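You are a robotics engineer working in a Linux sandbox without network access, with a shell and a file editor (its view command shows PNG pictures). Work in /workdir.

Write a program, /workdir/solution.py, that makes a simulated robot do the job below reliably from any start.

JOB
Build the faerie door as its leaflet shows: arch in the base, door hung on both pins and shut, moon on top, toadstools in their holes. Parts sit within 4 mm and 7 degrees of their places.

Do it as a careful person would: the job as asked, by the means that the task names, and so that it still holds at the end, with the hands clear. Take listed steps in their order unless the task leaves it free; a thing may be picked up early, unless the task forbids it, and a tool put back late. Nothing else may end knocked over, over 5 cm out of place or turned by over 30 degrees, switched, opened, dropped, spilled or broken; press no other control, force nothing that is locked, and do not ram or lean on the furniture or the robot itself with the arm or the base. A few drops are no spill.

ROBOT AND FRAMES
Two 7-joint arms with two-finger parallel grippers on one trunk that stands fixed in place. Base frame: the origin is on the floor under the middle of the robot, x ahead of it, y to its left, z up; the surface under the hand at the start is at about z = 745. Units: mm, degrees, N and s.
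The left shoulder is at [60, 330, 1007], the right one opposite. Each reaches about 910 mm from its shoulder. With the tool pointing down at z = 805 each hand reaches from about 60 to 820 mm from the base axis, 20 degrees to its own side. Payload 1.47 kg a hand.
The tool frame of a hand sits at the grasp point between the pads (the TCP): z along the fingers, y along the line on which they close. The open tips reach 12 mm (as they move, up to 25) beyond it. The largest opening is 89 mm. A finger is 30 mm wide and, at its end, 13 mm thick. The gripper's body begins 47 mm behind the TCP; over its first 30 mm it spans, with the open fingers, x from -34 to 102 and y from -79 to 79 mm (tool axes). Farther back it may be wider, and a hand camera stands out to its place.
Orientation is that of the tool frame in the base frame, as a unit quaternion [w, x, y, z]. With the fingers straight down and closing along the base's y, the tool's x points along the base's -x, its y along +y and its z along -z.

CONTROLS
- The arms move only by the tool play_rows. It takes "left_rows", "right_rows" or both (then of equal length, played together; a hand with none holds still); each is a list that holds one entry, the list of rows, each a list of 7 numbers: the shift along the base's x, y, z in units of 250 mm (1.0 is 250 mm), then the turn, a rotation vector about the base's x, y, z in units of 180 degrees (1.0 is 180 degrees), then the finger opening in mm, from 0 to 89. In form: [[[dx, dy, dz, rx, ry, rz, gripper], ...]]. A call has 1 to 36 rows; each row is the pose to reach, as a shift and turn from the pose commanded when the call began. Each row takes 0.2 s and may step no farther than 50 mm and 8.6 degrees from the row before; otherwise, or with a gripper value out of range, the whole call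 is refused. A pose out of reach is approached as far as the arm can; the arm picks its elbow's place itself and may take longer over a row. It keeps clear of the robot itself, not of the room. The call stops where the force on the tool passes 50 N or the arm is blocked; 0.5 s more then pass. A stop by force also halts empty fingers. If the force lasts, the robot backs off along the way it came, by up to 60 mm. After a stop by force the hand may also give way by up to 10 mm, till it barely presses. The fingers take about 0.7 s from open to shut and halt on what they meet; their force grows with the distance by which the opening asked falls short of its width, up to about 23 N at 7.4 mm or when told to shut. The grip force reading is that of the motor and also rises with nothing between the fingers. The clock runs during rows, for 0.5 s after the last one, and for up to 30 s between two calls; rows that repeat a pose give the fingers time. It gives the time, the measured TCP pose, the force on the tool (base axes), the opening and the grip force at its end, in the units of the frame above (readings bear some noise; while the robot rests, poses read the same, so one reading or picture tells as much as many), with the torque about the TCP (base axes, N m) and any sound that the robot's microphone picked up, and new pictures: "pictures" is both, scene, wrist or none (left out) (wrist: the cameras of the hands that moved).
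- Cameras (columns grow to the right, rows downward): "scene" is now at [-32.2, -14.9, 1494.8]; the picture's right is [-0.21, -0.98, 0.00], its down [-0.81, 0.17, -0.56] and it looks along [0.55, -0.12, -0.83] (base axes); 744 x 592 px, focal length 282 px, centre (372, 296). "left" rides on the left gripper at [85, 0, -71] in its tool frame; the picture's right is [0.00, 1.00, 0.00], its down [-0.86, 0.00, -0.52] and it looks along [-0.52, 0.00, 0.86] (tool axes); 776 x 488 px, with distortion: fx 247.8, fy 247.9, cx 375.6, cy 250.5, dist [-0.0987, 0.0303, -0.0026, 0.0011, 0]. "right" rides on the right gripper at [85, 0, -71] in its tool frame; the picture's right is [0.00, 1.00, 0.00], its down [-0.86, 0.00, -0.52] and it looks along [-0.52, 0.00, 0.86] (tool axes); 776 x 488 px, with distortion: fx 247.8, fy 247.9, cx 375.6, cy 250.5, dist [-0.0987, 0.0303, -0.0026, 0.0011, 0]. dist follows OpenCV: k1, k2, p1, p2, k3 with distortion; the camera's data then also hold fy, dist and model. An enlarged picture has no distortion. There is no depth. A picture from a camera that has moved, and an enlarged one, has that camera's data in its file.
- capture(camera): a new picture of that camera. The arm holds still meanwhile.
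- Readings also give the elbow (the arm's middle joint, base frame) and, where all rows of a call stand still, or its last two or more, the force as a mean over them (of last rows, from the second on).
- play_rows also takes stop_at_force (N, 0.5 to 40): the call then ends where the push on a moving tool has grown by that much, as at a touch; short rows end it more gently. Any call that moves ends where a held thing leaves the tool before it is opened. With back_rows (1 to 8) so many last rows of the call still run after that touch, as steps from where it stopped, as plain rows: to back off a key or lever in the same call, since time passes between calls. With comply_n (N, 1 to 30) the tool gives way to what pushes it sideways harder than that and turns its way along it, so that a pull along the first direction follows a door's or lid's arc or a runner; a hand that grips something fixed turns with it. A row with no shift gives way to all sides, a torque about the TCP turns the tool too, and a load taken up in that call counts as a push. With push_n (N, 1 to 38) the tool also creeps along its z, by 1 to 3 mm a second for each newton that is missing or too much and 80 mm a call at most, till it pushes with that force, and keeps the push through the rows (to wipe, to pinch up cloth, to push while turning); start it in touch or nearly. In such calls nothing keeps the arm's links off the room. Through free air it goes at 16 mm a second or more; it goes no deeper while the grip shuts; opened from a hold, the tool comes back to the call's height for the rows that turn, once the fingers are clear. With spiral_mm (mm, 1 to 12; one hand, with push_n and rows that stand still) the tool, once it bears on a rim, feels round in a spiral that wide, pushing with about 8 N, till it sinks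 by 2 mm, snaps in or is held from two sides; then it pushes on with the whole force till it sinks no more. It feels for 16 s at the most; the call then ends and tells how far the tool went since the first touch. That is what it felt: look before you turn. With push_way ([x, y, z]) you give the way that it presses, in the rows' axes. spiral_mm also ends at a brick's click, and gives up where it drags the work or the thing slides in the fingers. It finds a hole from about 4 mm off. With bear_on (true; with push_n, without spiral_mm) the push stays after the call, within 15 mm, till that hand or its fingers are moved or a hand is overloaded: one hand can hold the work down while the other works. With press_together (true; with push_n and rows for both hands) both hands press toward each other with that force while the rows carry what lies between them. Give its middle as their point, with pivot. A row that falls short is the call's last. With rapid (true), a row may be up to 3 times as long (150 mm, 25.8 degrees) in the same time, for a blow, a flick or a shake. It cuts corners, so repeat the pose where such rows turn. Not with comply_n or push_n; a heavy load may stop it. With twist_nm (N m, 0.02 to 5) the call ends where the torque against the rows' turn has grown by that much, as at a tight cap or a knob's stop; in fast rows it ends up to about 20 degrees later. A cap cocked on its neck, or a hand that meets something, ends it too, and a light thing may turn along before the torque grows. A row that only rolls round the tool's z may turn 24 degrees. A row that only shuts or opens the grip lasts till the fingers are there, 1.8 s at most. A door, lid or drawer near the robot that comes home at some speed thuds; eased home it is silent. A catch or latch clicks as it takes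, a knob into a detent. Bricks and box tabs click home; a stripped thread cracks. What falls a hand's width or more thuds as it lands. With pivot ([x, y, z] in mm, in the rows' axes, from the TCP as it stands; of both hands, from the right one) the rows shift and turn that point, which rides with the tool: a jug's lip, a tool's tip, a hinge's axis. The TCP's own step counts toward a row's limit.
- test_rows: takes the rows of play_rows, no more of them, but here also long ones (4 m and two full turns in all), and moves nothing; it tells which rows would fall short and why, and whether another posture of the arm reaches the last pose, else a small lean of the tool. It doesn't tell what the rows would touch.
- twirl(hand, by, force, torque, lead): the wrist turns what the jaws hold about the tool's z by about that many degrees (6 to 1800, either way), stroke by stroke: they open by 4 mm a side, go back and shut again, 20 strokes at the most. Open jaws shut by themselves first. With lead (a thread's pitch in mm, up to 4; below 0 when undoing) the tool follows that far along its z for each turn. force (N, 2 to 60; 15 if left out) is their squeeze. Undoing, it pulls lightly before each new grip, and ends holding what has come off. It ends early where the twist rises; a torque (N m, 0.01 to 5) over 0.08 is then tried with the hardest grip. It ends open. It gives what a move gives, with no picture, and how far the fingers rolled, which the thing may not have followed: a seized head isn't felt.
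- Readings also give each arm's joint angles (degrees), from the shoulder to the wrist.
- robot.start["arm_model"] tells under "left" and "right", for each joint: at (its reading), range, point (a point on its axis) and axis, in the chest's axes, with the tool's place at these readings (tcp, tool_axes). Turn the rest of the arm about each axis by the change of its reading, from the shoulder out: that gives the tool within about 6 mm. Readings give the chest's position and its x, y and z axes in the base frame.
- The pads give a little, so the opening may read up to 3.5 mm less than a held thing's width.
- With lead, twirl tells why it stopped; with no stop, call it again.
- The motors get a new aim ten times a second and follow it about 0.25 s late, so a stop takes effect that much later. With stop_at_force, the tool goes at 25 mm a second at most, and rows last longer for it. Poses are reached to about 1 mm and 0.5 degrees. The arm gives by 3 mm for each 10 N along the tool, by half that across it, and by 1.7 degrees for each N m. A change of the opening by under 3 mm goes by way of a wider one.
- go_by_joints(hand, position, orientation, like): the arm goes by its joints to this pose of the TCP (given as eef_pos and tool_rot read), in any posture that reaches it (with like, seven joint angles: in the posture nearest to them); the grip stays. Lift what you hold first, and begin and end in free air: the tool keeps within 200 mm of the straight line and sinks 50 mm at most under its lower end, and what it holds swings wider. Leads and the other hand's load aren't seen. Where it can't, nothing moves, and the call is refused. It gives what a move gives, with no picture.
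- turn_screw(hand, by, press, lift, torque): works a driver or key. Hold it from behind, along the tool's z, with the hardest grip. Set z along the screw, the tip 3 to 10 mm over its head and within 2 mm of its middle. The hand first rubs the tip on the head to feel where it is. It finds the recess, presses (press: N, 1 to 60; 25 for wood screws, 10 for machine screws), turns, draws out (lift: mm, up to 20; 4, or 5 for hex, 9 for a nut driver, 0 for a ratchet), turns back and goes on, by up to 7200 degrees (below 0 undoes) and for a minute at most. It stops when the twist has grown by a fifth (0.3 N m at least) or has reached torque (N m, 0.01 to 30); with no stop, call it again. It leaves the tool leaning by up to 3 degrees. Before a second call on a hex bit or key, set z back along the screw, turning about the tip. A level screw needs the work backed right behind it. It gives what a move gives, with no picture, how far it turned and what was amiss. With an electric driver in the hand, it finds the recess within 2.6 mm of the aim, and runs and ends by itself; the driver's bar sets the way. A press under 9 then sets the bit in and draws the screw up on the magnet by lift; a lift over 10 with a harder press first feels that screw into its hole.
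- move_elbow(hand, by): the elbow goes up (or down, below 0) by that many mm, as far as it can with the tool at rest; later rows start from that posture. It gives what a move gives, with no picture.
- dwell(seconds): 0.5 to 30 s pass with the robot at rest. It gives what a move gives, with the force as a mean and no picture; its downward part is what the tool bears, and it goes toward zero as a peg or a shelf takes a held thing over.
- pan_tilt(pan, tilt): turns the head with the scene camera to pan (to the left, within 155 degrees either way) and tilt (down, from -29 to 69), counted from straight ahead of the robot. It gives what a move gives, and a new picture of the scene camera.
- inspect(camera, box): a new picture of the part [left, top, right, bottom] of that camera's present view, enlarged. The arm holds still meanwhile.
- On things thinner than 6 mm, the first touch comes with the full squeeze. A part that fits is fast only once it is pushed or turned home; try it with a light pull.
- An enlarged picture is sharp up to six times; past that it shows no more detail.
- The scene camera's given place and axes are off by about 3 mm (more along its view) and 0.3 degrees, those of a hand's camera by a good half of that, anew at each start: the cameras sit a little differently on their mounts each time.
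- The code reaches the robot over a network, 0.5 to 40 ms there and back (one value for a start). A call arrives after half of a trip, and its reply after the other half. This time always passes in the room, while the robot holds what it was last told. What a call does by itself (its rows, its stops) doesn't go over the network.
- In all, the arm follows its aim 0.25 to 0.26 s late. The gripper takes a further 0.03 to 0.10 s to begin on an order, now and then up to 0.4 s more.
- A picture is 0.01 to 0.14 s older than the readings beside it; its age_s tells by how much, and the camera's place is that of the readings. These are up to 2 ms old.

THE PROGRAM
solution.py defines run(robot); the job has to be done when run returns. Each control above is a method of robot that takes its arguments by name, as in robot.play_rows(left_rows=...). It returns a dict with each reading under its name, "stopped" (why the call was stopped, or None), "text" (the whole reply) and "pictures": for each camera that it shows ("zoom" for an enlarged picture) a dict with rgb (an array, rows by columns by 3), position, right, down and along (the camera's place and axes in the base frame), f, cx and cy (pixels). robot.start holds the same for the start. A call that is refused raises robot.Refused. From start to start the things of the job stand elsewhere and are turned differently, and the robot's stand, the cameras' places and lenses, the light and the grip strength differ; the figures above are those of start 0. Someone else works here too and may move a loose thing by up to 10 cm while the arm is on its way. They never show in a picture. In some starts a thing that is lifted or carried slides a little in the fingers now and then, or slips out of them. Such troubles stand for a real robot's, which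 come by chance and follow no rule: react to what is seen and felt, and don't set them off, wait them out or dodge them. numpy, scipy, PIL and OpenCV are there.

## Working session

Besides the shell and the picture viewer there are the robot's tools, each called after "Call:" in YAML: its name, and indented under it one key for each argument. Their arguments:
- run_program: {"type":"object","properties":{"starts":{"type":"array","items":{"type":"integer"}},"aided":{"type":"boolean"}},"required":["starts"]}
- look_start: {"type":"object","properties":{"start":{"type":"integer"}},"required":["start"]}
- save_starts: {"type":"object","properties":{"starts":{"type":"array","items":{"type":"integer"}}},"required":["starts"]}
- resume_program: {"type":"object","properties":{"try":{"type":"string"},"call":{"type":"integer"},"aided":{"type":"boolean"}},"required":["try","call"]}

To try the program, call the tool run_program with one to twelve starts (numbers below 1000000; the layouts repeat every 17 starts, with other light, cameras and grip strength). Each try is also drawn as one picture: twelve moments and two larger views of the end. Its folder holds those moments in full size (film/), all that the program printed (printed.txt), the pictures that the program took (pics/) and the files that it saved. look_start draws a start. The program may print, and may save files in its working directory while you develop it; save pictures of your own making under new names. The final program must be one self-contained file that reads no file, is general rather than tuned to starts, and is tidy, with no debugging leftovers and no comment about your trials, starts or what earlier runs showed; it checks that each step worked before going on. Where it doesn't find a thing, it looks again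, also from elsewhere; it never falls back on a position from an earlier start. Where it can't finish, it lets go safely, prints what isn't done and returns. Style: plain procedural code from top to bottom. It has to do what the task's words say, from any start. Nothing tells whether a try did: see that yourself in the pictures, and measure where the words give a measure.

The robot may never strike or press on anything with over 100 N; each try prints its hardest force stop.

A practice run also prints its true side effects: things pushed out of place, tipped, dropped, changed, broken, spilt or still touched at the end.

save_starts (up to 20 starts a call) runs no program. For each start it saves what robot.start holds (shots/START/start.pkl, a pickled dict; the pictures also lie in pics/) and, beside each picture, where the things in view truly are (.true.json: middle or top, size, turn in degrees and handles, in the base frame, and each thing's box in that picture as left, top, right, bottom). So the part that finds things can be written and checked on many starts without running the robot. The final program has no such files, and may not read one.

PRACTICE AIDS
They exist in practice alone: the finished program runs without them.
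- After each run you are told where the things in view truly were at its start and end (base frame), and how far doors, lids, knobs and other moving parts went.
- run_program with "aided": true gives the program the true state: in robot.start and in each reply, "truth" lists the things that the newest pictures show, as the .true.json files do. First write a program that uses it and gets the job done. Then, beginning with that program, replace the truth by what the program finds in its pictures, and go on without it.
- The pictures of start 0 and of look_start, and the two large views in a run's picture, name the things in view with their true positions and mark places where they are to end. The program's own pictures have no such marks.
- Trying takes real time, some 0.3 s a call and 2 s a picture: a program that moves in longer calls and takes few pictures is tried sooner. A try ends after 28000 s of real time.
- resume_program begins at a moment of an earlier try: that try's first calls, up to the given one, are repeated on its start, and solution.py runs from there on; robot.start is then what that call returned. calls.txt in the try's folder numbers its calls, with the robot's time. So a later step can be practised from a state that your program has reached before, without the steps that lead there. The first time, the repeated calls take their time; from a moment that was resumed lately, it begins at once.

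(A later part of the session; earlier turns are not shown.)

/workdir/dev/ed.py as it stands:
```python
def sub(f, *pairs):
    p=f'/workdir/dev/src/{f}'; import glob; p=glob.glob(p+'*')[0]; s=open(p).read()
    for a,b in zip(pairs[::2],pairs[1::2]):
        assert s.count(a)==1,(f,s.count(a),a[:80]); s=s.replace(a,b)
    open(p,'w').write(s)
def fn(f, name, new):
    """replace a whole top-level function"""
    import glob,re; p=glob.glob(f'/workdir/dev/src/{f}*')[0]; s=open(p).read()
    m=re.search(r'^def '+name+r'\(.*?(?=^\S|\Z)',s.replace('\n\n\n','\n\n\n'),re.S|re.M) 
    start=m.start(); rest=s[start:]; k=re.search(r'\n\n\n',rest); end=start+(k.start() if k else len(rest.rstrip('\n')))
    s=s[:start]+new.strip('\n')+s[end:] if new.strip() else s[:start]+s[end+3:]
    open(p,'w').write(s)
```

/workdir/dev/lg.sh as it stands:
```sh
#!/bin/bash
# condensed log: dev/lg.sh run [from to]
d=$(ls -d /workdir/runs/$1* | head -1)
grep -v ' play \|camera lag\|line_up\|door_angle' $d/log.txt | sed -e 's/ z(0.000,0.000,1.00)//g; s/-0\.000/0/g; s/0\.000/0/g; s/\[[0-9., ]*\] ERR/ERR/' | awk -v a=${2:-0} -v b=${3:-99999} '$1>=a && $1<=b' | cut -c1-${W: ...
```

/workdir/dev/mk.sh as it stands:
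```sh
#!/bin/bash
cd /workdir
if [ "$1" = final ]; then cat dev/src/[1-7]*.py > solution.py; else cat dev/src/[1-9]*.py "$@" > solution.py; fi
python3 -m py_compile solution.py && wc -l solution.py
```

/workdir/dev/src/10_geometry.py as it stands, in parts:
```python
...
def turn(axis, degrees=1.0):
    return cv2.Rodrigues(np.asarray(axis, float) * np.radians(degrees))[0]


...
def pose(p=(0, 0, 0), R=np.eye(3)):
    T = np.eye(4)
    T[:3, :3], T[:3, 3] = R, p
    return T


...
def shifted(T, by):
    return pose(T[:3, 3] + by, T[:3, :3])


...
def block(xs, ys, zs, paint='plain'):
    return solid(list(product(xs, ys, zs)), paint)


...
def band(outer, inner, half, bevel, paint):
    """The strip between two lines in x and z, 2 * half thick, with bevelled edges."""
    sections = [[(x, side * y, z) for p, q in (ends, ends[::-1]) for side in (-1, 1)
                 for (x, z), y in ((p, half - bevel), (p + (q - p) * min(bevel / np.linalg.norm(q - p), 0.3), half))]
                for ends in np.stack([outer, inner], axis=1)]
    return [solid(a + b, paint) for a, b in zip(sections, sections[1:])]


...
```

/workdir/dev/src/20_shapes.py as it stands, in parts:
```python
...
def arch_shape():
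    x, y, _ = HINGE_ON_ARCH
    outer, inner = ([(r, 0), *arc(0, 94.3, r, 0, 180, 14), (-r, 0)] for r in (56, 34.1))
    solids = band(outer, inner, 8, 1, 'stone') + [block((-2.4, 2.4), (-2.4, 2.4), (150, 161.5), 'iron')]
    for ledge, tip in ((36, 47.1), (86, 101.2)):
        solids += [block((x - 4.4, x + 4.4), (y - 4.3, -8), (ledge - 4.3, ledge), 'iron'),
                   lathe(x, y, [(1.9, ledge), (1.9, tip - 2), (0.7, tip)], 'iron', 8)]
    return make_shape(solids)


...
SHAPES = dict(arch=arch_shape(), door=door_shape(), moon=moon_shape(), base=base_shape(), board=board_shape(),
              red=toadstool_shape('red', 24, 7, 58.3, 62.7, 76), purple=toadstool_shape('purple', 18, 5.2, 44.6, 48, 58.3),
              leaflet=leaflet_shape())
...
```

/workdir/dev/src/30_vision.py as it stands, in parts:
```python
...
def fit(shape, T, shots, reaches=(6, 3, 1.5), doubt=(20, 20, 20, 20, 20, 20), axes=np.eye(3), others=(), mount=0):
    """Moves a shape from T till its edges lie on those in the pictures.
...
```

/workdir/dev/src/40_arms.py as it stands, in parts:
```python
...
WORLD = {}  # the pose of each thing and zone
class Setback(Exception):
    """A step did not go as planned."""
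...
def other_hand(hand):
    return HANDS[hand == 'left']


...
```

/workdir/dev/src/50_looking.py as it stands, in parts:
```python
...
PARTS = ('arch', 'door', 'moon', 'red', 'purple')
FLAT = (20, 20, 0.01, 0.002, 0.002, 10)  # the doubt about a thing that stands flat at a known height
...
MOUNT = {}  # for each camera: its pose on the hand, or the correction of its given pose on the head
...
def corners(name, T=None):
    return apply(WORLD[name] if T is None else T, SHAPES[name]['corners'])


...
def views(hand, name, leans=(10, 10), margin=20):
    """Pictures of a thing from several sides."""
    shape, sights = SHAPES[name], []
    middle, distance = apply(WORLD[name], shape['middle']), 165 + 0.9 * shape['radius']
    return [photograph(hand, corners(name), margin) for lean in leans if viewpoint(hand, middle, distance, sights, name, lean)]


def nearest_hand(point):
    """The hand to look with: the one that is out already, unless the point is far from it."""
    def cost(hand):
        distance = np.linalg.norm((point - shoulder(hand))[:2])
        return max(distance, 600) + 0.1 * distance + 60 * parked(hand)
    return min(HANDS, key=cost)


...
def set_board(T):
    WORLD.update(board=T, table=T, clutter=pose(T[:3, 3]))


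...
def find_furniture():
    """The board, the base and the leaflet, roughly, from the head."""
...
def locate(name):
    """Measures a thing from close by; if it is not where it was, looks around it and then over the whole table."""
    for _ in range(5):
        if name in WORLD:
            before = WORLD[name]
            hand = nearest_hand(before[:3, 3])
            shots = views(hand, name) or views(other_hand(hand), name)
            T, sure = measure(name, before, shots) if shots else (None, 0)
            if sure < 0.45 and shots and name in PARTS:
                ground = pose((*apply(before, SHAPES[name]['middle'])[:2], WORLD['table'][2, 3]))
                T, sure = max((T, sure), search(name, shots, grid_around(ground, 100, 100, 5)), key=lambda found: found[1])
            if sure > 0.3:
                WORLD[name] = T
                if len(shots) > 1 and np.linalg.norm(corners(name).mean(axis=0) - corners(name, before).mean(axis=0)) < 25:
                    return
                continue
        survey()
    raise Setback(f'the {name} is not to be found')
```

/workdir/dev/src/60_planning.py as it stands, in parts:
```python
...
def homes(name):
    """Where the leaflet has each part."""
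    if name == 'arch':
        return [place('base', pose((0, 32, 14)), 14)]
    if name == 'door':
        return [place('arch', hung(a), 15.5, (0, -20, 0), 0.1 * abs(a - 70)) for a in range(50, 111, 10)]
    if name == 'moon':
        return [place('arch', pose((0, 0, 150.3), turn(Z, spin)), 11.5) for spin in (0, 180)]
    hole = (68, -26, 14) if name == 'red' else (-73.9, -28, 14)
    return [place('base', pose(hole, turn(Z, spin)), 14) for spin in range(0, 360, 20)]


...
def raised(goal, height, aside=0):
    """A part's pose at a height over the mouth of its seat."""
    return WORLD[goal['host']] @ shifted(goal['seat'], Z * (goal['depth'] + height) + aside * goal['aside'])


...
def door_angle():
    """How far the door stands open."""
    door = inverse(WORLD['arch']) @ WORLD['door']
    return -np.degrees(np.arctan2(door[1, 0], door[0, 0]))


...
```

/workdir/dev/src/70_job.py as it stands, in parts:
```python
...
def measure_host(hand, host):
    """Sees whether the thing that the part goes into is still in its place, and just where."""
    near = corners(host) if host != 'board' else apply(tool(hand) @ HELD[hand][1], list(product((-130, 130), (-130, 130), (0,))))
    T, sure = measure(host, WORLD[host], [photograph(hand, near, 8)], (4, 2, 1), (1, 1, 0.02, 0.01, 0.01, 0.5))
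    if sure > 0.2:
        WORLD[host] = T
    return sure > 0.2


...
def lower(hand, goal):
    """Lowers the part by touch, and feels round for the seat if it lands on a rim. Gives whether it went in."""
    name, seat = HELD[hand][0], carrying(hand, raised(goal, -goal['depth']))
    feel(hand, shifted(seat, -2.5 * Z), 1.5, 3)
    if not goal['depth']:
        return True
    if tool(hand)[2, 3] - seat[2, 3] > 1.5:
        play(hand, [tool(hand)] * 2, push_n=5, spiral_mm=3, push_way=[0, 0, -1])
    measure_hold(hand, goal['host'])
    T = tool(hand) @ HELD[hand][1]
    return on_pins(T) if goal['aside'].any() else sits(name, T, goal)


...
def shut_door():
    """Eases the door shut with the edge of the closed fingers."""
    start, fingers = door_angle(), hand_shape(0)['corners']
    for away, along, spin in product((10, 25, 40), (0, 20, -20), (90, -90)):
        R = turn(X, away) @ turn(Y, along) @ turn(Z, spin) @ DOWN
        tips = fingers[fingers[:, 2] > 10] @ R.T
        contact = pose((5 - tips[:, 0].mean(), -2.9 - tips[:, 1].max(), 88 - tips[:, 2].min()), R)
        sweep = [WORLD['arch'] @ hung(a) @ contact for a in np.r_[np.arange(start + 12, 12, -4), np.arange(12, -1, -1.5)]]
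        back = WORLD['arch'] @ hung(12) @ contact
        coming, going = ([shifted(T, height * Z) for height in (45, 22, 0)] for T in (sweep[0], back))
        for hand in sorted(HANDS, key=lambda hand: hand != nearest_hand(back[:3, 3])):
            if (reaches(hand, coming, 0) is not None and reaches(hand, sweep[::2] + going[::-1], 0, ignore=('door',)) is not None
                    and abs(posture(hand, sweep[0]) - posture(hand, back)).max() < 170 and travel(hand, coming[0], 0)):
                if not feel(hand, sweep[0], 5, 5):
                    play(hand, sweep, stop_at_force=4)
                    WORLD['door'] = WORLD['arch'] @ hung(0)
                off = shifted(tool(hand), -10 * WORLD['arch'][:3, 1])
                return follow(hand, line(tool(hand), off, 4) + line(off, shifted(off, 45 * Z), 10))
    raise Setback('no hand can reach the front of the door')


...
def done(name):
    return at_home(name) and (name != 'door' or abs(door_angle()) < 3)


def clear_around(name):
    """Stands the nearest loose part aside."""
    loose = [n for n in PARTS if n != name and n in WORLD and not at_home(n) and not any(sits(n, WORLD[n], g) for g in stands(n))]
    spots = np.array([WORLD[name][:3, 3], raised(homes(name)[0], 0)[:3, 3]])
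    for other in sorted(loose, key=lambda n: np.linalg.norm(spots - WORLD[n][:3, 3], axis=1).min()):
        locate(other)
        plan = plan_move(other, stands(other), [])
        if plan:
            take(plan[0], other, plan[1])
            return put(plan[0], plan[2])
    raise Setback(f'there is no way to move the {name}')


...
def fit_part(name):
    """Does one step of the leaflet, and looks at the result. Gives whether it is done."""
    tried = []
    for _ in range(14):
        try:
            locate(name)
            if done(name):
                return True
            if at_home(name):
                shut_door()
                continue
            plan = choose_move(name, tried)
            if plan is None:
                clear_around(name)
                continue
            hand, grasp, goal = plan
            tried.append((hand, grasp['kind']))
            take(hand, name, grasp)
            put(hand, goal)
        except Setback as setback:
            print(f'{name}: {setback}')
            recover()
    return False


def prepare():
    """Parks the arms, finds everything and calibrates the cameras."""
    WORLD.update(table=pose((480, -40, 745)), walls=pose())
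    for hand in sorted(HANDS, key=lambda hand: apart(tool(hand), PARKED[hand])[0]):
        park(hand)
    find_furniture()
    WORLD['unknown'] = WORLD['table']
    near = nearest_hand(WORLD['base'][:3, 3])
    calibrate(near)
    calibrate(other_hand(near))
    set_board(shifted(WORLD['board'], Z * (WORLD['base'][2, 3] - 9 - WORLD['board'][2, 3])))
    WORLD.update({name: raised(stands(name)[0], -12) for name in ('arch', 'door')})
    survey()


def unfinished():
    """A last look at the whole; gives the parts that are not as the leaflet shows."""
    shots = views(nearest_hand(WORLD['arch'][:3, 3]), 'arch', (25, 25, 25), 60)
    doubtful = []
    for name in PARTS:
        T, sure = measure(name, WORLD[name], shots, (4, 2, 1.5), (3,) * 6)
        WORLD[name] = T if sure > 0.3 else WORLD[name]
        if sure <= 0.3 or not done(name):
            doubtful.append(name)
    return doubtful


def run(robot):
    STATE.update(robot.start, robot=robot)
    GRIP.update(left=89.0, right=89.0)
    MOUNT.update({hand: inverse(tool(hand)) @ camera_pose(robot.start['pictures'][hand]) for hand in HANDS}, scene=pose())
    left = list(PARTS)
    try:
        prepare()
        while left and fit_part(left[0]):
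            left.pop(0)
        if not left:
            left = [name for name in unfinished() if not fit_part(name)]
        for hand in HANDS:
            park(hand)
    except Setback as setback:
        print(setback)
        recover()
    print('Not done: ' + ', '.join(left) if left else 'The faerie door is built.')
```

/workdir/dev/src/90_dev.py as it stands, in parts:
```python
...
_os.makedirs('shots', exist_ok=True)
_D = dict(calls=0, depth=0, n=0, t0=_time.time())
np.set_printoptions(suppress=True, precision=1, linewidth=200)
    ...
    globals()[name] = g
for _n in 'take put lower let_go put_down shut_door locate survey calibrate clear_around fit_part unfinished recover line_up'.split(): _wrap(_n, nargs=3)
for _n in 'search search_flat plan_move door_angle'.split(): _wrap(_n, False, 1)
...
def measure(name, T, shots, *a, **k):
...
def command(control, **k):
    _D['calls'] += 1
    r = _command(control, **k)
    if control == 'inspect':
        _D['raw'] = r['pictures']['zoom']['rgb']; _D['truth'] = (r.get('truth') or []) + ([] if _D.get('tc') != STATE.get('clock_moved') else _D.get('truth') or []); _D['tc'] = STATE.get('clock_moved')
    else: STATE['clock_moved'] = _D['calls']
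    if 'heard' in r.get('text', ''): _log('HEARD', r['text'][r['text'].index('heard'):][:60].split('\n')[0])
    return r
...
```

```bash
cd /workdir; cat > /tmp/e.py <<'EOF'
exec(open('/workdir/dev/ed.py').read())
sub('20',"""solids = band(outer, inner, 8, 1, 'stone') + [block((-2.4, 2.4), (-2.4, 2.4), (150, 161.5), 'iron')]""",
"""solids = band(outer, inner, 8, 1, 'stone')
    solids += [block((-8.8, 8.8), (-8, 8), (148, 153), 'stone'), block((-2.4, 2.4), (-2.4, 2.4), (153, 161.5), 'iron')]""")
sub('60',"pose((0, 32, 14)), 14)]","pose((0, 32, 13.7)), 14.3)]",
 "pose((0, 0, 150.3), turn(Z, spin)), 11.5)","pose((0, 0, 153), turn(Z, spin)), 8.5)",
 "hole = (68, -26, 14) if name == 'red' else (-73.9, -28, 14)","hole = (68, -26, 13) if name == 'red' else (-73.9, -28, 13)",
 "turn(Z, spin)), 14) for spin in range(0, 360, 20)]","turn(Z, spin)), 15) for spin in range(0, 360, 20)]")
fn('50','calibrate','''
def calibration_views(hand):
    """Pictures of the base at several turns and leans of the hand, and the base's pose that suits them all."""
    for _ in range(3):
        shots = views(hand, 'base', (0, 35, 0, 35))
        T, _, correction = fit(SHAPES['base'], WORLD['base'], shots, (16, 8, 4, 2, 1.5, 1), (20, 20, 20, 0.005, 0.005, 20), mount=1)
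        met = [fit(SHAPES['base'], T, [dict(shot, camera=shot['camera'] @ correction)], (1.5,), (0.001,) * 6)[1] for shot in shots]
        if len(shots) > 2 and min(met) > 0.25:
            WORLD['base'] = T
            return shots, T
        find_furniture()
    raise Setback(f'the {hand} camera does not see the base')


def calibrate():
    """Finds how each camera sits on its hand, and the height of the board."""
    expected, near = WORLD['base'][2, 3], nearest_hand(WORLD['base'][:3, 3])
    seen = {hand: calibration_views(hand) for hand in (near, other_hand(near))}
    height = np.median([expected] + [T[2, 3] for _, T in seen.values()])
    for hand, (shots, T) in seen.items():
        WORLD['base'], _, correction = fit(SHAPES['base'], shifted(T, Z * (height - T[2, 3])), shots, (16, 8, 4, 2, 1.5, 1), FLAT, mount=1)
        MOUNT[hand] = MOUNT[hand] @ correction
    set_board(shifted(WORLD['board'], Z * (height - 9 - WORLD['board'][2, 3])))
''')
sub('70',"""    near = nearest_hand(WORLD['base'][:3, 3])
    calibrate(near)
    calibrate(other_hand(near))
    set_board(shifted(WORLD['board'], Z * (WORLD['base'][2, 3] - 9 - WORLD['board'][2, 3])))
""","""    calibrate()
""",
"(4, 2, 1), (1, 1, 0.02, 0.01, 0.01, 0.5))","(4, 2, 1), (1, 1, 0.15, 0.01, 0.01, 0.5))",
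"""push_way=[0, 0, -1])
""","""push_way=[0, 0, -1])
        measure_host(hand, goal['host'])
""",
"np.arange(12, -1, -1.5)]","np.arange(12, -3.1, -1.5)]",
"abs(door_angle()) < 3)","abs(door_angle()) < 2.5)",
"""        if not left:
            left = [name for name in unfinished() if not fit_part(name)]
""","""        if not left:
            left = touch_up()
""",
"""def run(robot):""",'''def touch_up():
    """Sets right what has shifted meanwhile, till a look at the whole shows nothing amiss. Gives what is not done."""
    for _ in range(3):
        doubtful = unfinished()
        left = [name for name in doubtful if not fit_part(name)]
        if left or not doubtful:
            break
    return left


def run(robot):''')
sub('50',"""                if len(shots) > 1 and np.linalg.norm(corners(name).mean(axis=0) - corners(name, before).mean(axis=0)) < 25:
                    return
""","""                if len(shots) > 1 and np.linalg.norm(corners(name).mean(axis=0) - corners(name, before).mean(axis=0)) < 25:
                    return shots
""")
sub('70',"""            locate(name)
            if done(name):""","""            check_host(name, locate(name))
            if done(name):""",
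"""def clear_around(name):""",'''def check_host(name, shots):
    """Measures what a part sits in or on from the same pictures as the part, if it is near its seat."""
    home = homes(name)[0]
    host = home['host']
    if host in WORLD and np.linalg.norm((WORLD[name] - raised(home, 0))[:3, 3]) < 100:
        T, sure = measure(host, WORLD[host], shots, (4, 2, 1), (1, 1, 0.1, 0.01, 0.01, 0.5) if host == 'base' else (1,) * 6)
        if sure > 0.3:
            WORLD[host] = T


def clear_around(name):''',
"""    doubtful = []
    for name in PARTS:""","""    check_host('arch', shots)
    doubtful = []
    for name in PARTS:""")
sub('90',"""    _D['calls'] += 1
""","""    _D['calls'] += 1
    if _D['calls'] > _MOST[0] or _time.time() - _D['t0'] > _MOST[1]: raise RuntimeError('dev guard')
""","_D = dict(calls=0","_MOST = [420, 3000]\n_D = dict(calls=0",
"'take put lower let_go put_down shut_door locate survey calibrate clear_around fit_part unfinished recover line_up'","'take put lower let_go put_down shut_door locate survey calibration_views clear_around fit_part unfinished recover line_up'")
EOF
python3 /tmp/e.py; dev/mk.sh; dev/lg.sh 013_start2 0 175 | head -120
```

```text
1705 solution.py
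  4   13s  search_flat board -> [<467.6,-176.2,745.0 yaw-96.3>,0.36] (1.3s)
  4   13s  search_flat base -> [<496.5,-281.2,754.0 yaw-96.4 z(0,0,1.00)>,0.63] (0.3s)
  4   14s  search_flat leaflet -> [<756.1,264.4,745.0 yaw-71.0 z(0,0,1.00)>,0.03] (0.5s)
  6   20s  search_flat board -> [<467.4,-176.3,745.0 yaw-96.3>,0.40] (0.5s)
  6   20s  search_flat base -> [<496.9,-281.6,754.0 yaw-96.4 z(0,0,1.00)>,0.64] (0.2s)
  6   21s  search_flat leaflet -> [<745.8,260.2,745.0 yaw-65.1 z(0,0,1.00)>,0.05] (0.5s)
  8   26s  search_flat board -> [<467.5,-176.0,745.0 yaw-96.3>,0.42] (0.3s)
  8   26s  search_flat base -> [<496.1,-281.0,754.0 yaw-96.4 z(0,0,1.00)>,0.67] (0.3s)
  8   26s  search_flat leaflet -> [<761.8,263.8,745.0 yaw-74.2 z(0,0,1.00)>,0.04] (0.4s)
  8   26s  calibrate right 
 17   64s  calibrate left 
 22   90s   route <492.8,-196.2,985.7 yaw90.1 z(0.003,-0.261,-0.97)> <335.9,-189.4,994.8 yaw150.0 z(0.433,-0.250,-0.87)> 70 3.1s
 25  119s   route <335.6,-189.3,994.4 yaw149.7 z(0.435,-0.250,-0.87)> <491.5,-250.4,1000.3 yaw-90.0 z(0,-0.259,-0.97)> 60 1.7s
 30  152s  survey 
 41  192s   measure board [#12,#13,#14] <461.2,-177.9,744.3 yaw-96.2> sure 0.49 moved ERR[ 0.2  0.1 -0.2] tilt0.0/0 yaw-0.2
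 45  201s   measure base [#12,#13,#14] <493.0,-282.5,753.3 yaw-96.2 z(0,0,1.00)> sure 0.56 moved ERR[-1.  -0.5 -0.7] tilt0.0/0 yaw-0.2
 45  202s   align base [1.6 0.3 6.3] [-0.19, 0.14, -0.05] 0.74
 45  202s   measure door [#12,#13,#14,#15] <434.5,-45.5,753.2 yaw-96.8 z(0.009,0.003,1.00)> sure 0.51 moved ERR[-1.  -0.8 -0.3] tilt0.5/0 yaw-0.8
 45  204s   search red -> [<315.9,-289.6,754.1 yaw124.1 z(-0.014,0.005,1.00)>,0.55] (2.5s)
 45  206s   search purple -> [<611.6,-150.8,744.1 yaw172.3 z(0.048,-0.014,1.00)>,0.59] (1.5s)
 45  209s   search moon -> [<593.5,-33.5,753.2 yaw-105.0 z(0.001,0.037,1.00)>,0.50] (3.0s)
 45  209s   measure arch [#12,#13,#14,#15] <543.1,-57.2,753.6 yaw-96.3 z(0.017,-0.003,1.00)> sure 0.58 moved ERR[-0.8 -0.7 -0.3] tilt1.0/0 yaw-0.3
 45  209s  fit_part arch 
 45  209s   locate arch 
 50  235s    measure arch [#16,#17] <545.1,-57.3,754.9 yaw-96.3 z(0.004,0.003,1.00)> sure 0.83 moved ERR[ 0.1 -0.4  0.9] tilt0.3/0 yaw-0.3
 50  237s   plan_move arch -> [right,grasp(0, 0, 0)c5<0.0,0.0,139.7 yaw180.0 z(0,0,-1.00)>,goal(base<0.0,32.0,14.0 yaw0.0>)] (1.4s)
 50  237s   take right arch grasp(0, 0, 0)c5<0.0,0.0,139.7 yaw180.0 z(0,0,-1.00)> 
 52  247s    measure arch [#18] <544.5,-57.6,754.9 yaw-96.4 z(0.003,0.003,1.00)> sure 0.74 moved ERR[-0.5 -0.7  0.9] tilt0.2/0 yaw-0.4
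 59  263s   put right goal(base<0.0,32.0,14.0 yaw0.0>) 
 61  274s    measure base [#19] <492.4,-283.0,753.3 yaw-96.3> sure 0.84 moved ERR[-1.6 -1.  -0.7] tilt0.0/0 yaw-0.3
 64  279s     hold arch #20 [0.76, 0.68] shift [0.1 0.7 0.8] turn [-0.5  0.1 -0.2] ERR[ 0.2 -0.3 -0.4] tilt0.5/0 yaw0.2
 66  285s    lower right goal(base<0.0,32.0,14.0 yaw0.0>) 
 71  347s     hold arch #23 [0.61, 0.61] shift [-0.6 -0.3 -0.3] turn [ 0.2 -0.2 -0.4] ERR[-0.  -0.5 -0. ] tilt0.4/0 yaw0.2
 71  347s    lower -> True
 71  347s    let_go right 
 73  359s   locate arch 
 77  374s    measure arch [#26,#27] <525.1,-286.3,767.9 yaw-98.0 z(-0.003,0,1.00)> sure 0.71 moved ERR[0.6 0.6 0.9] tilt0.2/0 yaw0.0
 77  374s  fit_part -> True
 77  374s  fit_part door 
 77  374s   locate door 
 81  386s    measure door [#28,#29] <436.0,-44.2,754.1 yaw-96.1 z(-0.001,-0.006,1.00)> sure 0.70 moved ERR[-0.2 -0.   0.6] tilt0.4/0 yaw-0.1
 81  386s   plan_move door -> [right,grasp(0, 0, 0)c3<0.0,0.0,104.4 yaw180.0 z(0,0,-1.00)>,goal(arch<-27.0,-59.3,18.0 yaw-70.0>)] (0.7s)
 81  386s   take right door grasp(0, 0, 0)c3<0.0,0.0,104.4 yaw180.0 z(0,0,-1.00)> 
 83  392s    measure door [#30] <435.9,-44.9,754.1 yaw-96.3 z(-0.002,-0.006,1.00)> sure 0.79 moved ERR[-0.3 -0.8  0.6] tilt0.4/0 yaw-0.3
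 89  405s   put right goal(arch<-27.0,-59.3,18.0 yaw-70.0>) 
 91  413s    measure arch [#31] <524.5,-286.1,767.9 yaw-97.9 z(-0.003,0,1.00)> sure 0.77 moved ERR[0.1 0.8 0.9] tilt0.2/0 yaw0.1
 94  418s     hold door #32 [0.79, 0.71] shift [-0.2 -0.5 -0.2] turn [-0.2 -0.6  0.1] ERR[-0.9  0.9  0.1] tilt0.3/0 yaw-0.0
 96  426s    lower right goal(arch<-27.0,-59.3,18.0 yaw-70.0>) 
100  440s     hold door #35 [0.75, 0.66] shift [-0.4 -0.2 -0.8] turn [ 0.3 -0.6 -0.2] ERR[-0.1  1.2  1. ] tilt0.6/0 yaw0.1
100  440s    lower -> True
100  440s    let_go right 
102  447s   locate door 
106  462s    measure door [#38,#39] <470.4,-251.3,783.8 yaw-167.9 z(-0.049,0.002,1.00)> sure 0.77 moved ERR[ 0.4 -0.6  0.5] tilt2.8/3 yaw0.1
106  462s   shut_door 
110  486s   locate door 
115  504s    measure door [#40,#41] <511.7,-284.0,785.3 yaw-98.8 z(0.002,-0.023,1.00)> sure 0.73 moved ERR[ 0.1 -0.7 -0. ] tilt1.4/1 yaw0.2
115  504s  fit_part -> True
115  504s  fit_part moon 
115  504s   locate moon 
119  520s    measure moon [#42,#43] <593.7,-32.1,755.0 yaw-105.4 z(-0.002,0.008,1.00)> sure 0.72 moved ERR[-0.4  0.   1. ] tilt0.5/0 yaw179.6
119  521s   plan_move moon -> [right,grasp(2, 0, 0)c8<0.0,0.0,41.0 yaw90.0 z(0,0,-1.00)>,goal(arch<0.0,0.0,150.3 yaw0.0>)] (1.2s)
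119  521s   take right moon grasp(2, 0, 0)c8<0.0,0.0,41.0 yaw90.0 z(0,0,-1.00)> 
121  531s    measure moon [#44] <593.6,-32.1,755.0 yaw-105.1 z(-0.002,0.008,1.00)> sure 0.80 moved ERR[-0.5  0.   1. ] tilt0.5/0 yaw179.9
125  543s   put right goal(arch<0.0,0.0,150.3 yaw0.0>) 
127  557s    measure arch [#45] <524.9,-285.9,767.9 yaw-97.7 z(-0.003,0,1.00)> sure 0.66 moved ERR[-0.5  0.9  0.9] tilt0.2/0 yaw0.3
130  562s     hold moon #46 [0.85, 0.67] shift [-0.6 -0.8  0.2] turn [ 0.1 -0.5 -0.1] ERR[-0.5  1.   0.7] tilt0.3/1 yaw-179.9
131  567s    lower right goal(arch<0.0,0.0,150.3 yaw0.0>) 
136  625s     hold moon #49 [0.83, 0.67] shift [-0.2  0.1 -0.1] turn [0.2 0.6 0.1] ERR[-0.6  0.6  1.1] tilt1.0/0 yaw-179.6
136  625s    lower -> False
138  632s    measure arch [#52] <524.9,-286.0,767.9 yaw-97.4 z(-0.003,0,1.00)> sure 0.67 moved ERR[-0.5 -0.1  0.9] tilt0.2/0 yaw0.6
141  637s     hold moon #53 [0.83, 0.63] shift [-0.3  0.3 -1.9] turn [-0.4 -2.2 -0.1] ERR[-0.7  1.5  0.4] tilt2.3/4 yaw179.6
143  641s    lower right goal(arch<0.0,0.0,150.3 yaw0.0>) 
148  696s     hold moon #56 [0.8, 0.69] shift [ 0.7 -0.2 -0.3] turn [-0.4  1.3 -0.5] ERR[-0.1  1.4  0.5] tilt1.4/3 yaw-179.0
148  696s    lower -> False
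150  704s    measure arch [#59] <525.3,-287.0,767.9 yaw-97.3 z(-0.003,0,1.00)> sure 0.67 moved ERR[-0.2 -0.2  0.9] tilt0.2/0 yaw0.7
153  709s     hold moon #60 [0.84, 0.69] shift [-0.5  1.3  0.1] turn [-1.5 -0.9  0.1] ERR[-0.7  1.   0.5] tilt2.1/3 yaw-179.3
154  711s    lower right goal(arch<0.0,0.0,150.3 yaw0.0>) 
159  766s     hold moon #63 [0.87, 0.72] shift [ 0.3  0.4 -0.2] turn [-0.9  0.6  0. ] ERR[-0.1  0.9  1. ] tilt1.2/1 yaw-179.5
159  766s    lower -> False
161  774s    measure arch [#66] <525.5,-287.3,767.9 yaw-97.3 z(-0.003,0,1.00)> sure 0.64 moved ERR[0.  0.6 0.9] tilt0.2/0 yaw0.7
164  778s     hold moon #67 [0.84, 0.7] shift [-0.2  0.2  0.1] turn [-0.4  0.1 -0. ] ERR[-0.6  0.3  0.3] tilt0.9/1 yaw-179.1
166  783s    lower right goal(arch<0.0,0.0,150.3 yaw0.0>) 
171  839s     hold moon #70 [0.87, 0.68] shift [ 1.2  0.  -0.7] turn [-0.3  1.5  0.1] ERR[0.5 0.8 1.3] tilt2.1/0 yaw-179.6
171  839s    lower -> False
173  847s    measure arch [#73] <525.2,-287.0,767.9 yaw-97.2 z(-0.003,0,1.00)> sure 0.69 moved ERR[-0.3  0.8  0.9] tilt0.2/0 yaw-0.2
```

Call:
run_program:
  starts: [3,5,6,15]
  aided: true

```text
start 3: the program ran to its end; ended at 476 s after 211 calls; force stops 0; side effects: none; picture: runs/014_start3/film.png
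truly, at the start (base frame, mm): mossy base middle [504.0, -144.0, 768.0], turned 127.0 degrees; stone arch middle [486.0, 98.0, 835.0], turned -90.0 degrees; teal faerie door middle [378.0, 105.0, 810.0], turned -90.0 degrees; gold moon topper middle [235.0, -71.0, 763.0], turned 49.0 degrees; red toadstool middle [326.0, -48.0, 792.0], turned 18.0 degrees; purple toadstool middle [311.0, 36.0, 783.0], turned 171.0 degrees; purple t-shirt middle [431.0, -538.0, 783.0]; laundry tray middle [427.0, -530.0, 772.0], turned -90.0 degrees; faerie door project board middle [424.0, -32.0, 755.0], turned -90.0 degrees
truly, at the end (base frame, mm): mossy base middle [504.0, -144.0, 768.0], turned 127.0 degrees; stone arch middle [484.0, -159.0, 848.0], turned 127.0 degrees; teal faerie door middle [499.0, -158.0, 842.0], turned 125.0 degrees; gold moon topper middle [480.0, -163.0, 938.0], turned 126.0 degrees; red toadstool middle [485.0, -73.0, 805.0], turned 15.0 degrees; purple toadstool middle [571.0, -186.0, 796.0], turned 172.0 degrees; folded green t-shirt middle [407.0, 405.0, 776.0], turned -89.0 degrees; folded green t-shirt middle [417.0, 410.0, 755.0], turned -91.0 degrees; purple t-shirt middle [431.0, -538.0, 783.0]
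The faerie door is built.
calls 211 pics 80 clock 476.0 real 763

start 5: the program ran to its end; ended at 597 s after 244 calls; force stops 0; side effects: none; picture: runs/014_start5/film.png
truly, at the start (base frame, mm): mossy base middle [509.0, -199.0, 768.0], turned -44.0 degrees; stone arch middle [489.0, 83.0, 835.0], turned -90.0 degrees; teal faerie door middle [380.0, 91.0, 810.0], turned -90.0 degrees; gold moon topper middle [338.0, -303.0, 752.0], turned -138.0 degrees; red toadstool middle [261.0, 58.0, 783.0], turned -77.0 degrees; purple toadstool middle [442.0, -33.0, 783.0], turned -170.0 degrees; purple t-shirt middle [431.0, -538.0, 783.0]; laundry tray middle [427.0, -530.0, 772.0], turned -90.0 degrees; faerie door project board middle [424.0, -47.0, 755.0], turned -90.0 degrees; door leaflet middle [693.0, 227.0, 878.0], turned -88.0 degrees; folded green t-shirt middle [407.0, 405.0, 776.0], turned -89.0 degrees
truly, at the end (base frame, mm): mossy base middle [509.0, -199.0, 768.0], turned -44.0 degrees; stone arch middle [527.0, -182.0, 848.0], turned -44.0 degrees; teal faerie door middle [512.0, -185.0, 842.0], turned -47.0 degrees; gold moon topper middle [289.0, -352.0, 752.0], turned -123.0 degrees; red toadstool middle [261.0, 58.0, 783.0], turned -77.0 degrees; purple toadstool middle [442.0, -33.0, 783.0], turned -170.0 degrees; folded green t-shirt middle [407.0, 405.0, 776.0], turned -89.0 degrees; folded green t-shirt middle [417.0, 410.0, 755.0], turned -91.0 degrees; purple t-shirt middle [431.0, -537.0, 783.0]
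moon: the moon is not where it was
moon: there is no clear path to the moon
moon: the fingers did not close on the moon
moon: there is no clear path to the moon
moon: the fingers did not close on the moon
moon: there is no clear path to the moon
moon: the fingers did not close on the moon
moon: there is no clear path to the moon
moon: the fingers did not close on the moon
moon: there is no clear path to the moon
moon: the moon is not where it was
moon: the fingers did not close on the moon
moon: the moon is not where it was
moon: there is no clear path to the moon
Not done: moon, red, purple
calls 244 pics 79 clock 597.4 real 903

start 6: the program ran to its end; ended at 1030 s after 374 calls; force stops 0; side effects: none; picture: runs/014_start6/film.png
truly, at the start (base frame, mm): mossy base middle [626.0, -206.0, 768.0], turned -68.0 degrees; stone arch middle [580.0, 40.0, 835.0], turned -90.0 degrees; teal faerie door middle [472.0, 48.0, 810.0], turned -90.0 degrees; gold moon topper middle [341.0, -272.0, 760.0], turned -156.0 degrees; red toadstool middle [379.0, -313.0, 766.0], turned -175.0 degrees; purple toadstool middle [338.0, -204.0, 774.0], turned 13.0 degrees; faerie door project board middle [517.0, -90.0, 755.0], turned -90.0 degrees; folded green t-shirt middle [507.0, 356.0, 776.0], turned -89.0 degrees
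truly, at the end (base frame, mm): mossy base middle [623.0, -204.0, 768.0], turned -66.0 degrees; stone arch middle [646.0, -193.0, 848.0], turned -66.0 degrees; teal faerie door middle [633.0, -191.0, 842.0], turned -67.0 degrees; gold moon topper middle [341.0, -272.0, 760.0], turned -156.0 degrees; red toadstool middle [379.0, -315.0, 766.0], turned -175.0 degrees; purple toadstool middle [422.0, -260.0, 783.0], turned 8.0 degrees; folded green t-shirt middle [507.0, 356.0, 776.0], turned -89.0 degrees; folded green t-shirt middle [517.0, 360.0, 755.0], turned -91.0 degrees; sign letter a middle [387.0, 547.0, 751.0], turned -70.0 degrees
moon: there is no way to move the moon
moon: there is no way to move the moon
moon: there is no way to move the moon
moon: there is no way to move the moon
moon: there is no way to move the moon
moon: there is no way to move the moon
moon: there is no way to move the moon
moon: there is no way to move the moon
moon: there is no way to move the moon
moon: there is no way to move the moon
moon: there is no way to move the moon
moon: there is no way to move the moon
moon: there is no way to move the moon
Not done: moon, red, purple
calls 374 pics 153 clock 1030.4 real 1699

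start 15: the program ran to its end; ended at 759 s after 301 calls; force stops 5, the hardest at 78 N; side effects: none; picture: runs/014_start15/film.png
truly, at the start (base frame, mm): mossy base middle [489.0, -66.0, 768.0], turned -154.0 degrees; stone arch middle [488.0, 109.0, 835.0], turned -91.0 degrees; teal faerie door middle [380.0, 118.0, 810.0], turned -91.0 degrees; gold moon topper middle [262.0, 51.0, 763.0], turned 141.0 degrees; red toadstool middle [604.0, 148.0, 762.0], turned 98.0 degrees; purple toadstool middle [234.0, -173.0, 774.0], turned -16.0 degrees; faerie door project board middle [422.0, -20.0, 755.0], turned -91.0 degrees; folded green t-shirt middle [407.0, 455.0, 776.0], turned -89.0 degrees; folded green t-shirt middle [417.0, 460.0, 755.0], turned -91.0 degrees; door leaflet middle [738.0, 209.0, 878.0], turned -89.0 degrees; purple t-shirt middle [431.0, -488.0, 783.0]; laundry tray middle [427.0, -480.0, 772.0], turned -90.0 degrees
truly, at the end (base frame, mm): mossy base middle [489.0, -66.0, 768.0], turned -154.0 degrees; stone arch middle [505.0, -100.0, 848.0], turned 26.0 degrees; teal faerie door middle [571.0, 22.0, 770.0], turned 132.0 degrees; gold moon topper middle [262.0, 51.0, 763.0], turned 141.0 degrees; red toadstool middle [604.0, 148.0, 762.0], turned 98.0 degrees; purple toadstool middle [234.0, -173.0, 774.0], turned -16.0 degrees; folded green t-shirt middle [407.0, 455.0, 776.0], turned -89.0 degrees; folded green t-shirt middle [417.0, 460.0, 755.0], turned -91.0 degrees; purple t-shirt middle [431.0, -488.0, 783.0]; laundry tray middle [427.0, -480.0, 772.0], turned -90.0 degrees
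door: the left arm did not get there (stopped in row 10 (left hand): the force on the tool passed its limit at 60 N (the readings are from after the stop); the commanded pose is now the measured one)
door: the left arm did not get there (None)
door: the left arm did not get there (None)
door: the left arm did not get there (stopped in row 10 (left hand): the force on the tool passed its limit at 76 N (the readings are from after the stop); the commanded pose is now the measured one)
door: the left arm did not get there (None)
door: the left arm did not get there (None)
door: the left arm did not get there (None)
door: the left arm did not get there (None)
door: the left arm did not get there (stopped in row 10 (left hand): the force on the tool passed its limit at 78 N (the readings are from after the stop); the commanded pose is now the measured one)
door: the left arm did not get there (None)
door: the left arm did not get there (None)
door: the left arm did not get there (None)
Not done: door, moon, red, purple
calls 301 pics 105 clock 759.2 real 1224
```

View /workdir/runs/014_start3/film.png

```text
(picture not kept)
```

```bash
cd /workdir; dev/lg.sh 014_start15 45 140 | cut -c1-220
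```

```text
 49  195s    measure arch [#16,#17] <494.0,108.7,753.9 yaw89.0 z(0,0.002,1.00)> sure 0.65 moved ERR[12.2 -0.3 -0.1] tilt0.1/0 yaw180.0
 49  195s   locate -> [#16,#17]
 49  196s   plan_move arch -> [left,grasp(0, 0, 0)c5<0.0,0.0,139.7 yaw180.0 z(0,0,-1.00)>,goal(base<0.0,32.0,13.7 yaw0.0>)] (1.2s)
 49  196s   take left arch grasp(0, 0, 0)c5<0.0,0.0,139.7 yaw180.0 z(0,0,-1.00)> 
 51  203s    measure arch [#18] <494.8,107.6,753.9 yaw89.1 z(0,0.002,1.00)> sure 0.71 moved ERR[13.1 -1.3 -0.1] tilt0.1/0 yaw-179.9
 57  218s   put left goal(base<0.0,32.0,13.7 yaw0.0>) 
 60  243s    measure base [#19] <488.9,-64.9,753.9 yaw-154.1 z(0,0,1.00)> sure 0.90 moved ERR[-0.1  1.1 -0.1] tilt0.0/0 yaw-0.1
 63  247s     hold arch #20 [0.75, 0.67] shift [-1.   0.3  4.6] turn [-0.1  0.2  0.2] ERR[-6.3 11.6  1.3] tilt0.2/0 yaw-180.0
 67  254s     hold arch #23 [0.75, 0.68] shift [0.6 0.2 0.1] turn [-0.   0.1  0. ] ERR[-5.7 11.6  1.2] tilt0.2/0 yaw180.0
 69  259s    lower left goal(base<0.0,32.0,13.7 yaw0.0>) 
 72  320s     measure base [#26] <488.8,-65.1,753.8 yaw-154.1 z(0,0,1.00)> sure 0.94 moved ERR[-0.2  0.9 -0.2] tilt0.0/0 yaw-0.1
 75  326s     hold arch #27 [0.76, 0.66] shift [ 0.6  0.7 -0.8] turn [-0.4  0.4 -0.3] ERR[-6.1 11.3  1.3] tilt0.9/1 yaw-179.5
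 75  326s    lower -> True
 75  326s    let_go left 
 77  335s   locate arch 
 81  346s    measure arch [#30,#31] <502.0,-93.6,767.0 yaw-154.4 z(0.001,-0.004,1.00)> sure 0.65 moved ERR[-5.7 11.8 -0. ] tilt0.2/0 yaw179.6
 81  346s   locate -> [#30,#31]
 81  347s   measure base [#30,#31] <488.6,-65.0,753.9 yaw-154.1 z(0,0,1.00)> sure 0.85 moved ERR[-0.4  1.  -0.1] tilt0.0/0 yaw-0.1
 81  347s  fit_part -> True
 81  347s  fit_part door 
 81  347s   locate door 
 85  360s    measure door [#32,#33] <385.8,110.6,753.8 yaw-89.5 z(-0.004,-0.003,1.00)> sure 0.59 moved ERR[ 0.4 -0.5  0.3] tilt0.3/0 yaw1.5
 85  360s   locate -> [#32,#33]
 85  361s   plan_move door -> [left,grasp(0, 0, 0)c4<0.0,0.0,104.4 yaw180.0 z(0,0,-1.00)>,goal(arch<-27.0,-59.3,18.0 yaw-70.0>)] (0.7s)
 85  361s   take left door grasp(0, 0, 0)c4<0.0,0.0,104.4 yaw180.0 z(0,0,-1.00)> 
 87  368s    measure door [#34] <384.4,110.8,753.8 yaw-90.8 z(-0.004,-0.002,1.00)> sure 0.76 moved ERR[-0.8 -0.3  0.3] tilt0.3/0 yaw0.2
 94  385s   put left goal(arch<-27.0,-59.3,18.0 yaw-70.0>) 
 96  401s    measure arch [#35] <502.5,-94.0,766.9 yaw-154.6 z(0.001,-0.004,1.00)> sure 0.67 moved ERR[-5.1 11.4 -0. ] tilt0.2/0 yaw179.4
 99  406s     hold door #36 [0.71, 0.65] shift [-0.2 -0.7  0.9] turn [ 0.3 -0.3 -0.4] ERR[ 0.9  0.1 -0.9] tilt0.9/1 yaw-0.0
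103  416s    lower left goal(arch<-27.0,-59.3,18.0 yaw-70.0>) 
107  429s     hold door #39 [0.86, 0.7] shift [-0.6  0.1 -0.1] turn [-0.1 -0.5  0. ] ERR[ 0.7  0.2 -1.6] tilt1.0/0 yaw0.4
107  429s    lower -> True
107  429s    let_go left 
109  439s   locate door 
113  460s    measure door [#42,#43] <500.7,-28.5,781.2 yaw135.2 z(-0.001,0.006,1.00)> sure 0.80 moved ERR[-0.1 -0.2 -0.3] tilt0.4/0 yaw0.2
113  460s   locate -> [#42,#43]
113  460s   measure arch [#42,#43] <502.4,-94.0,767.1 yaw-154.3 z(-0.001,-0.002,1.00)> sure 0.77 moved ERR[-5.4 11.5  0.1] tilt0.1/0 yaw179.7
113  460s   plan_move door -> [right,grasp(0, 0, 0)c4<0.0,0.0,104.4 yaw180.0 z(0,0,-1.00)>,goal(arch<-27.0,-59.3,18.0 yaw-70.0>)] (0.2s)
113  460s   take right door grasp(0, 0, 0)c4<0.0,0.0,104.4 yaw180.0 z(0,0,-1.00)> 
118  471s    measure door [#44] <498.7,-28.7,781.2 yaw135.8 z(0,0.008,1.00)> sure 0.62 moved ERR[-2.  -0.3 -0.3] tilt0.4/0 yaw0.8
122  486s   put right goal(arch<-27.0,-59.3,18.0 yaw-70.0>) 
124  489s    measure arch [#45] <501.4,-93.8,767.1 yaw-154.6 z(-0.001,-0.002,1.00)> sure 0.69 moved ERR[-6.5 11.7  0.1] tilt0.1/0 yaw179.4
127  494s     hold door #46 [0.71, 0.63] shift [-0.7  0.  -0.3] turn [ 0.4 -1.2  0.1] ERR[-0.5 -0.5  0.2] tilt1.5/1 yaw-0.5
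130  501s    lower right goal(arch<-27.0,-59.3,18.0 yaw-70.0>) 
134  511s     hold door #49 [0.86, 0.7] shift [0.1 0.5 0.1] turn [-0.3  0.2 -0. ] ERR[-0.2  0.3 -1. ] tilt0.2/1 yaw0.0
134  511s    lower -> True
134  511s    let_go right 
136  517s   locate door 
140  531s    measure door [#52,#53] <498.7,-31.2,779.6 yaw132.8 z(0.019,0.001,1.00)> sure 0.00 moved ERR[-62.1 -55.6  66. ] tilt1.1/118 yaw0.8
140  534s    search door -> [<555.7,59.4,813.3 yaw-33.4 z(-0.296,-0.870,-0.40)>,0.29] (2.8s)
140  534s    survey 
```

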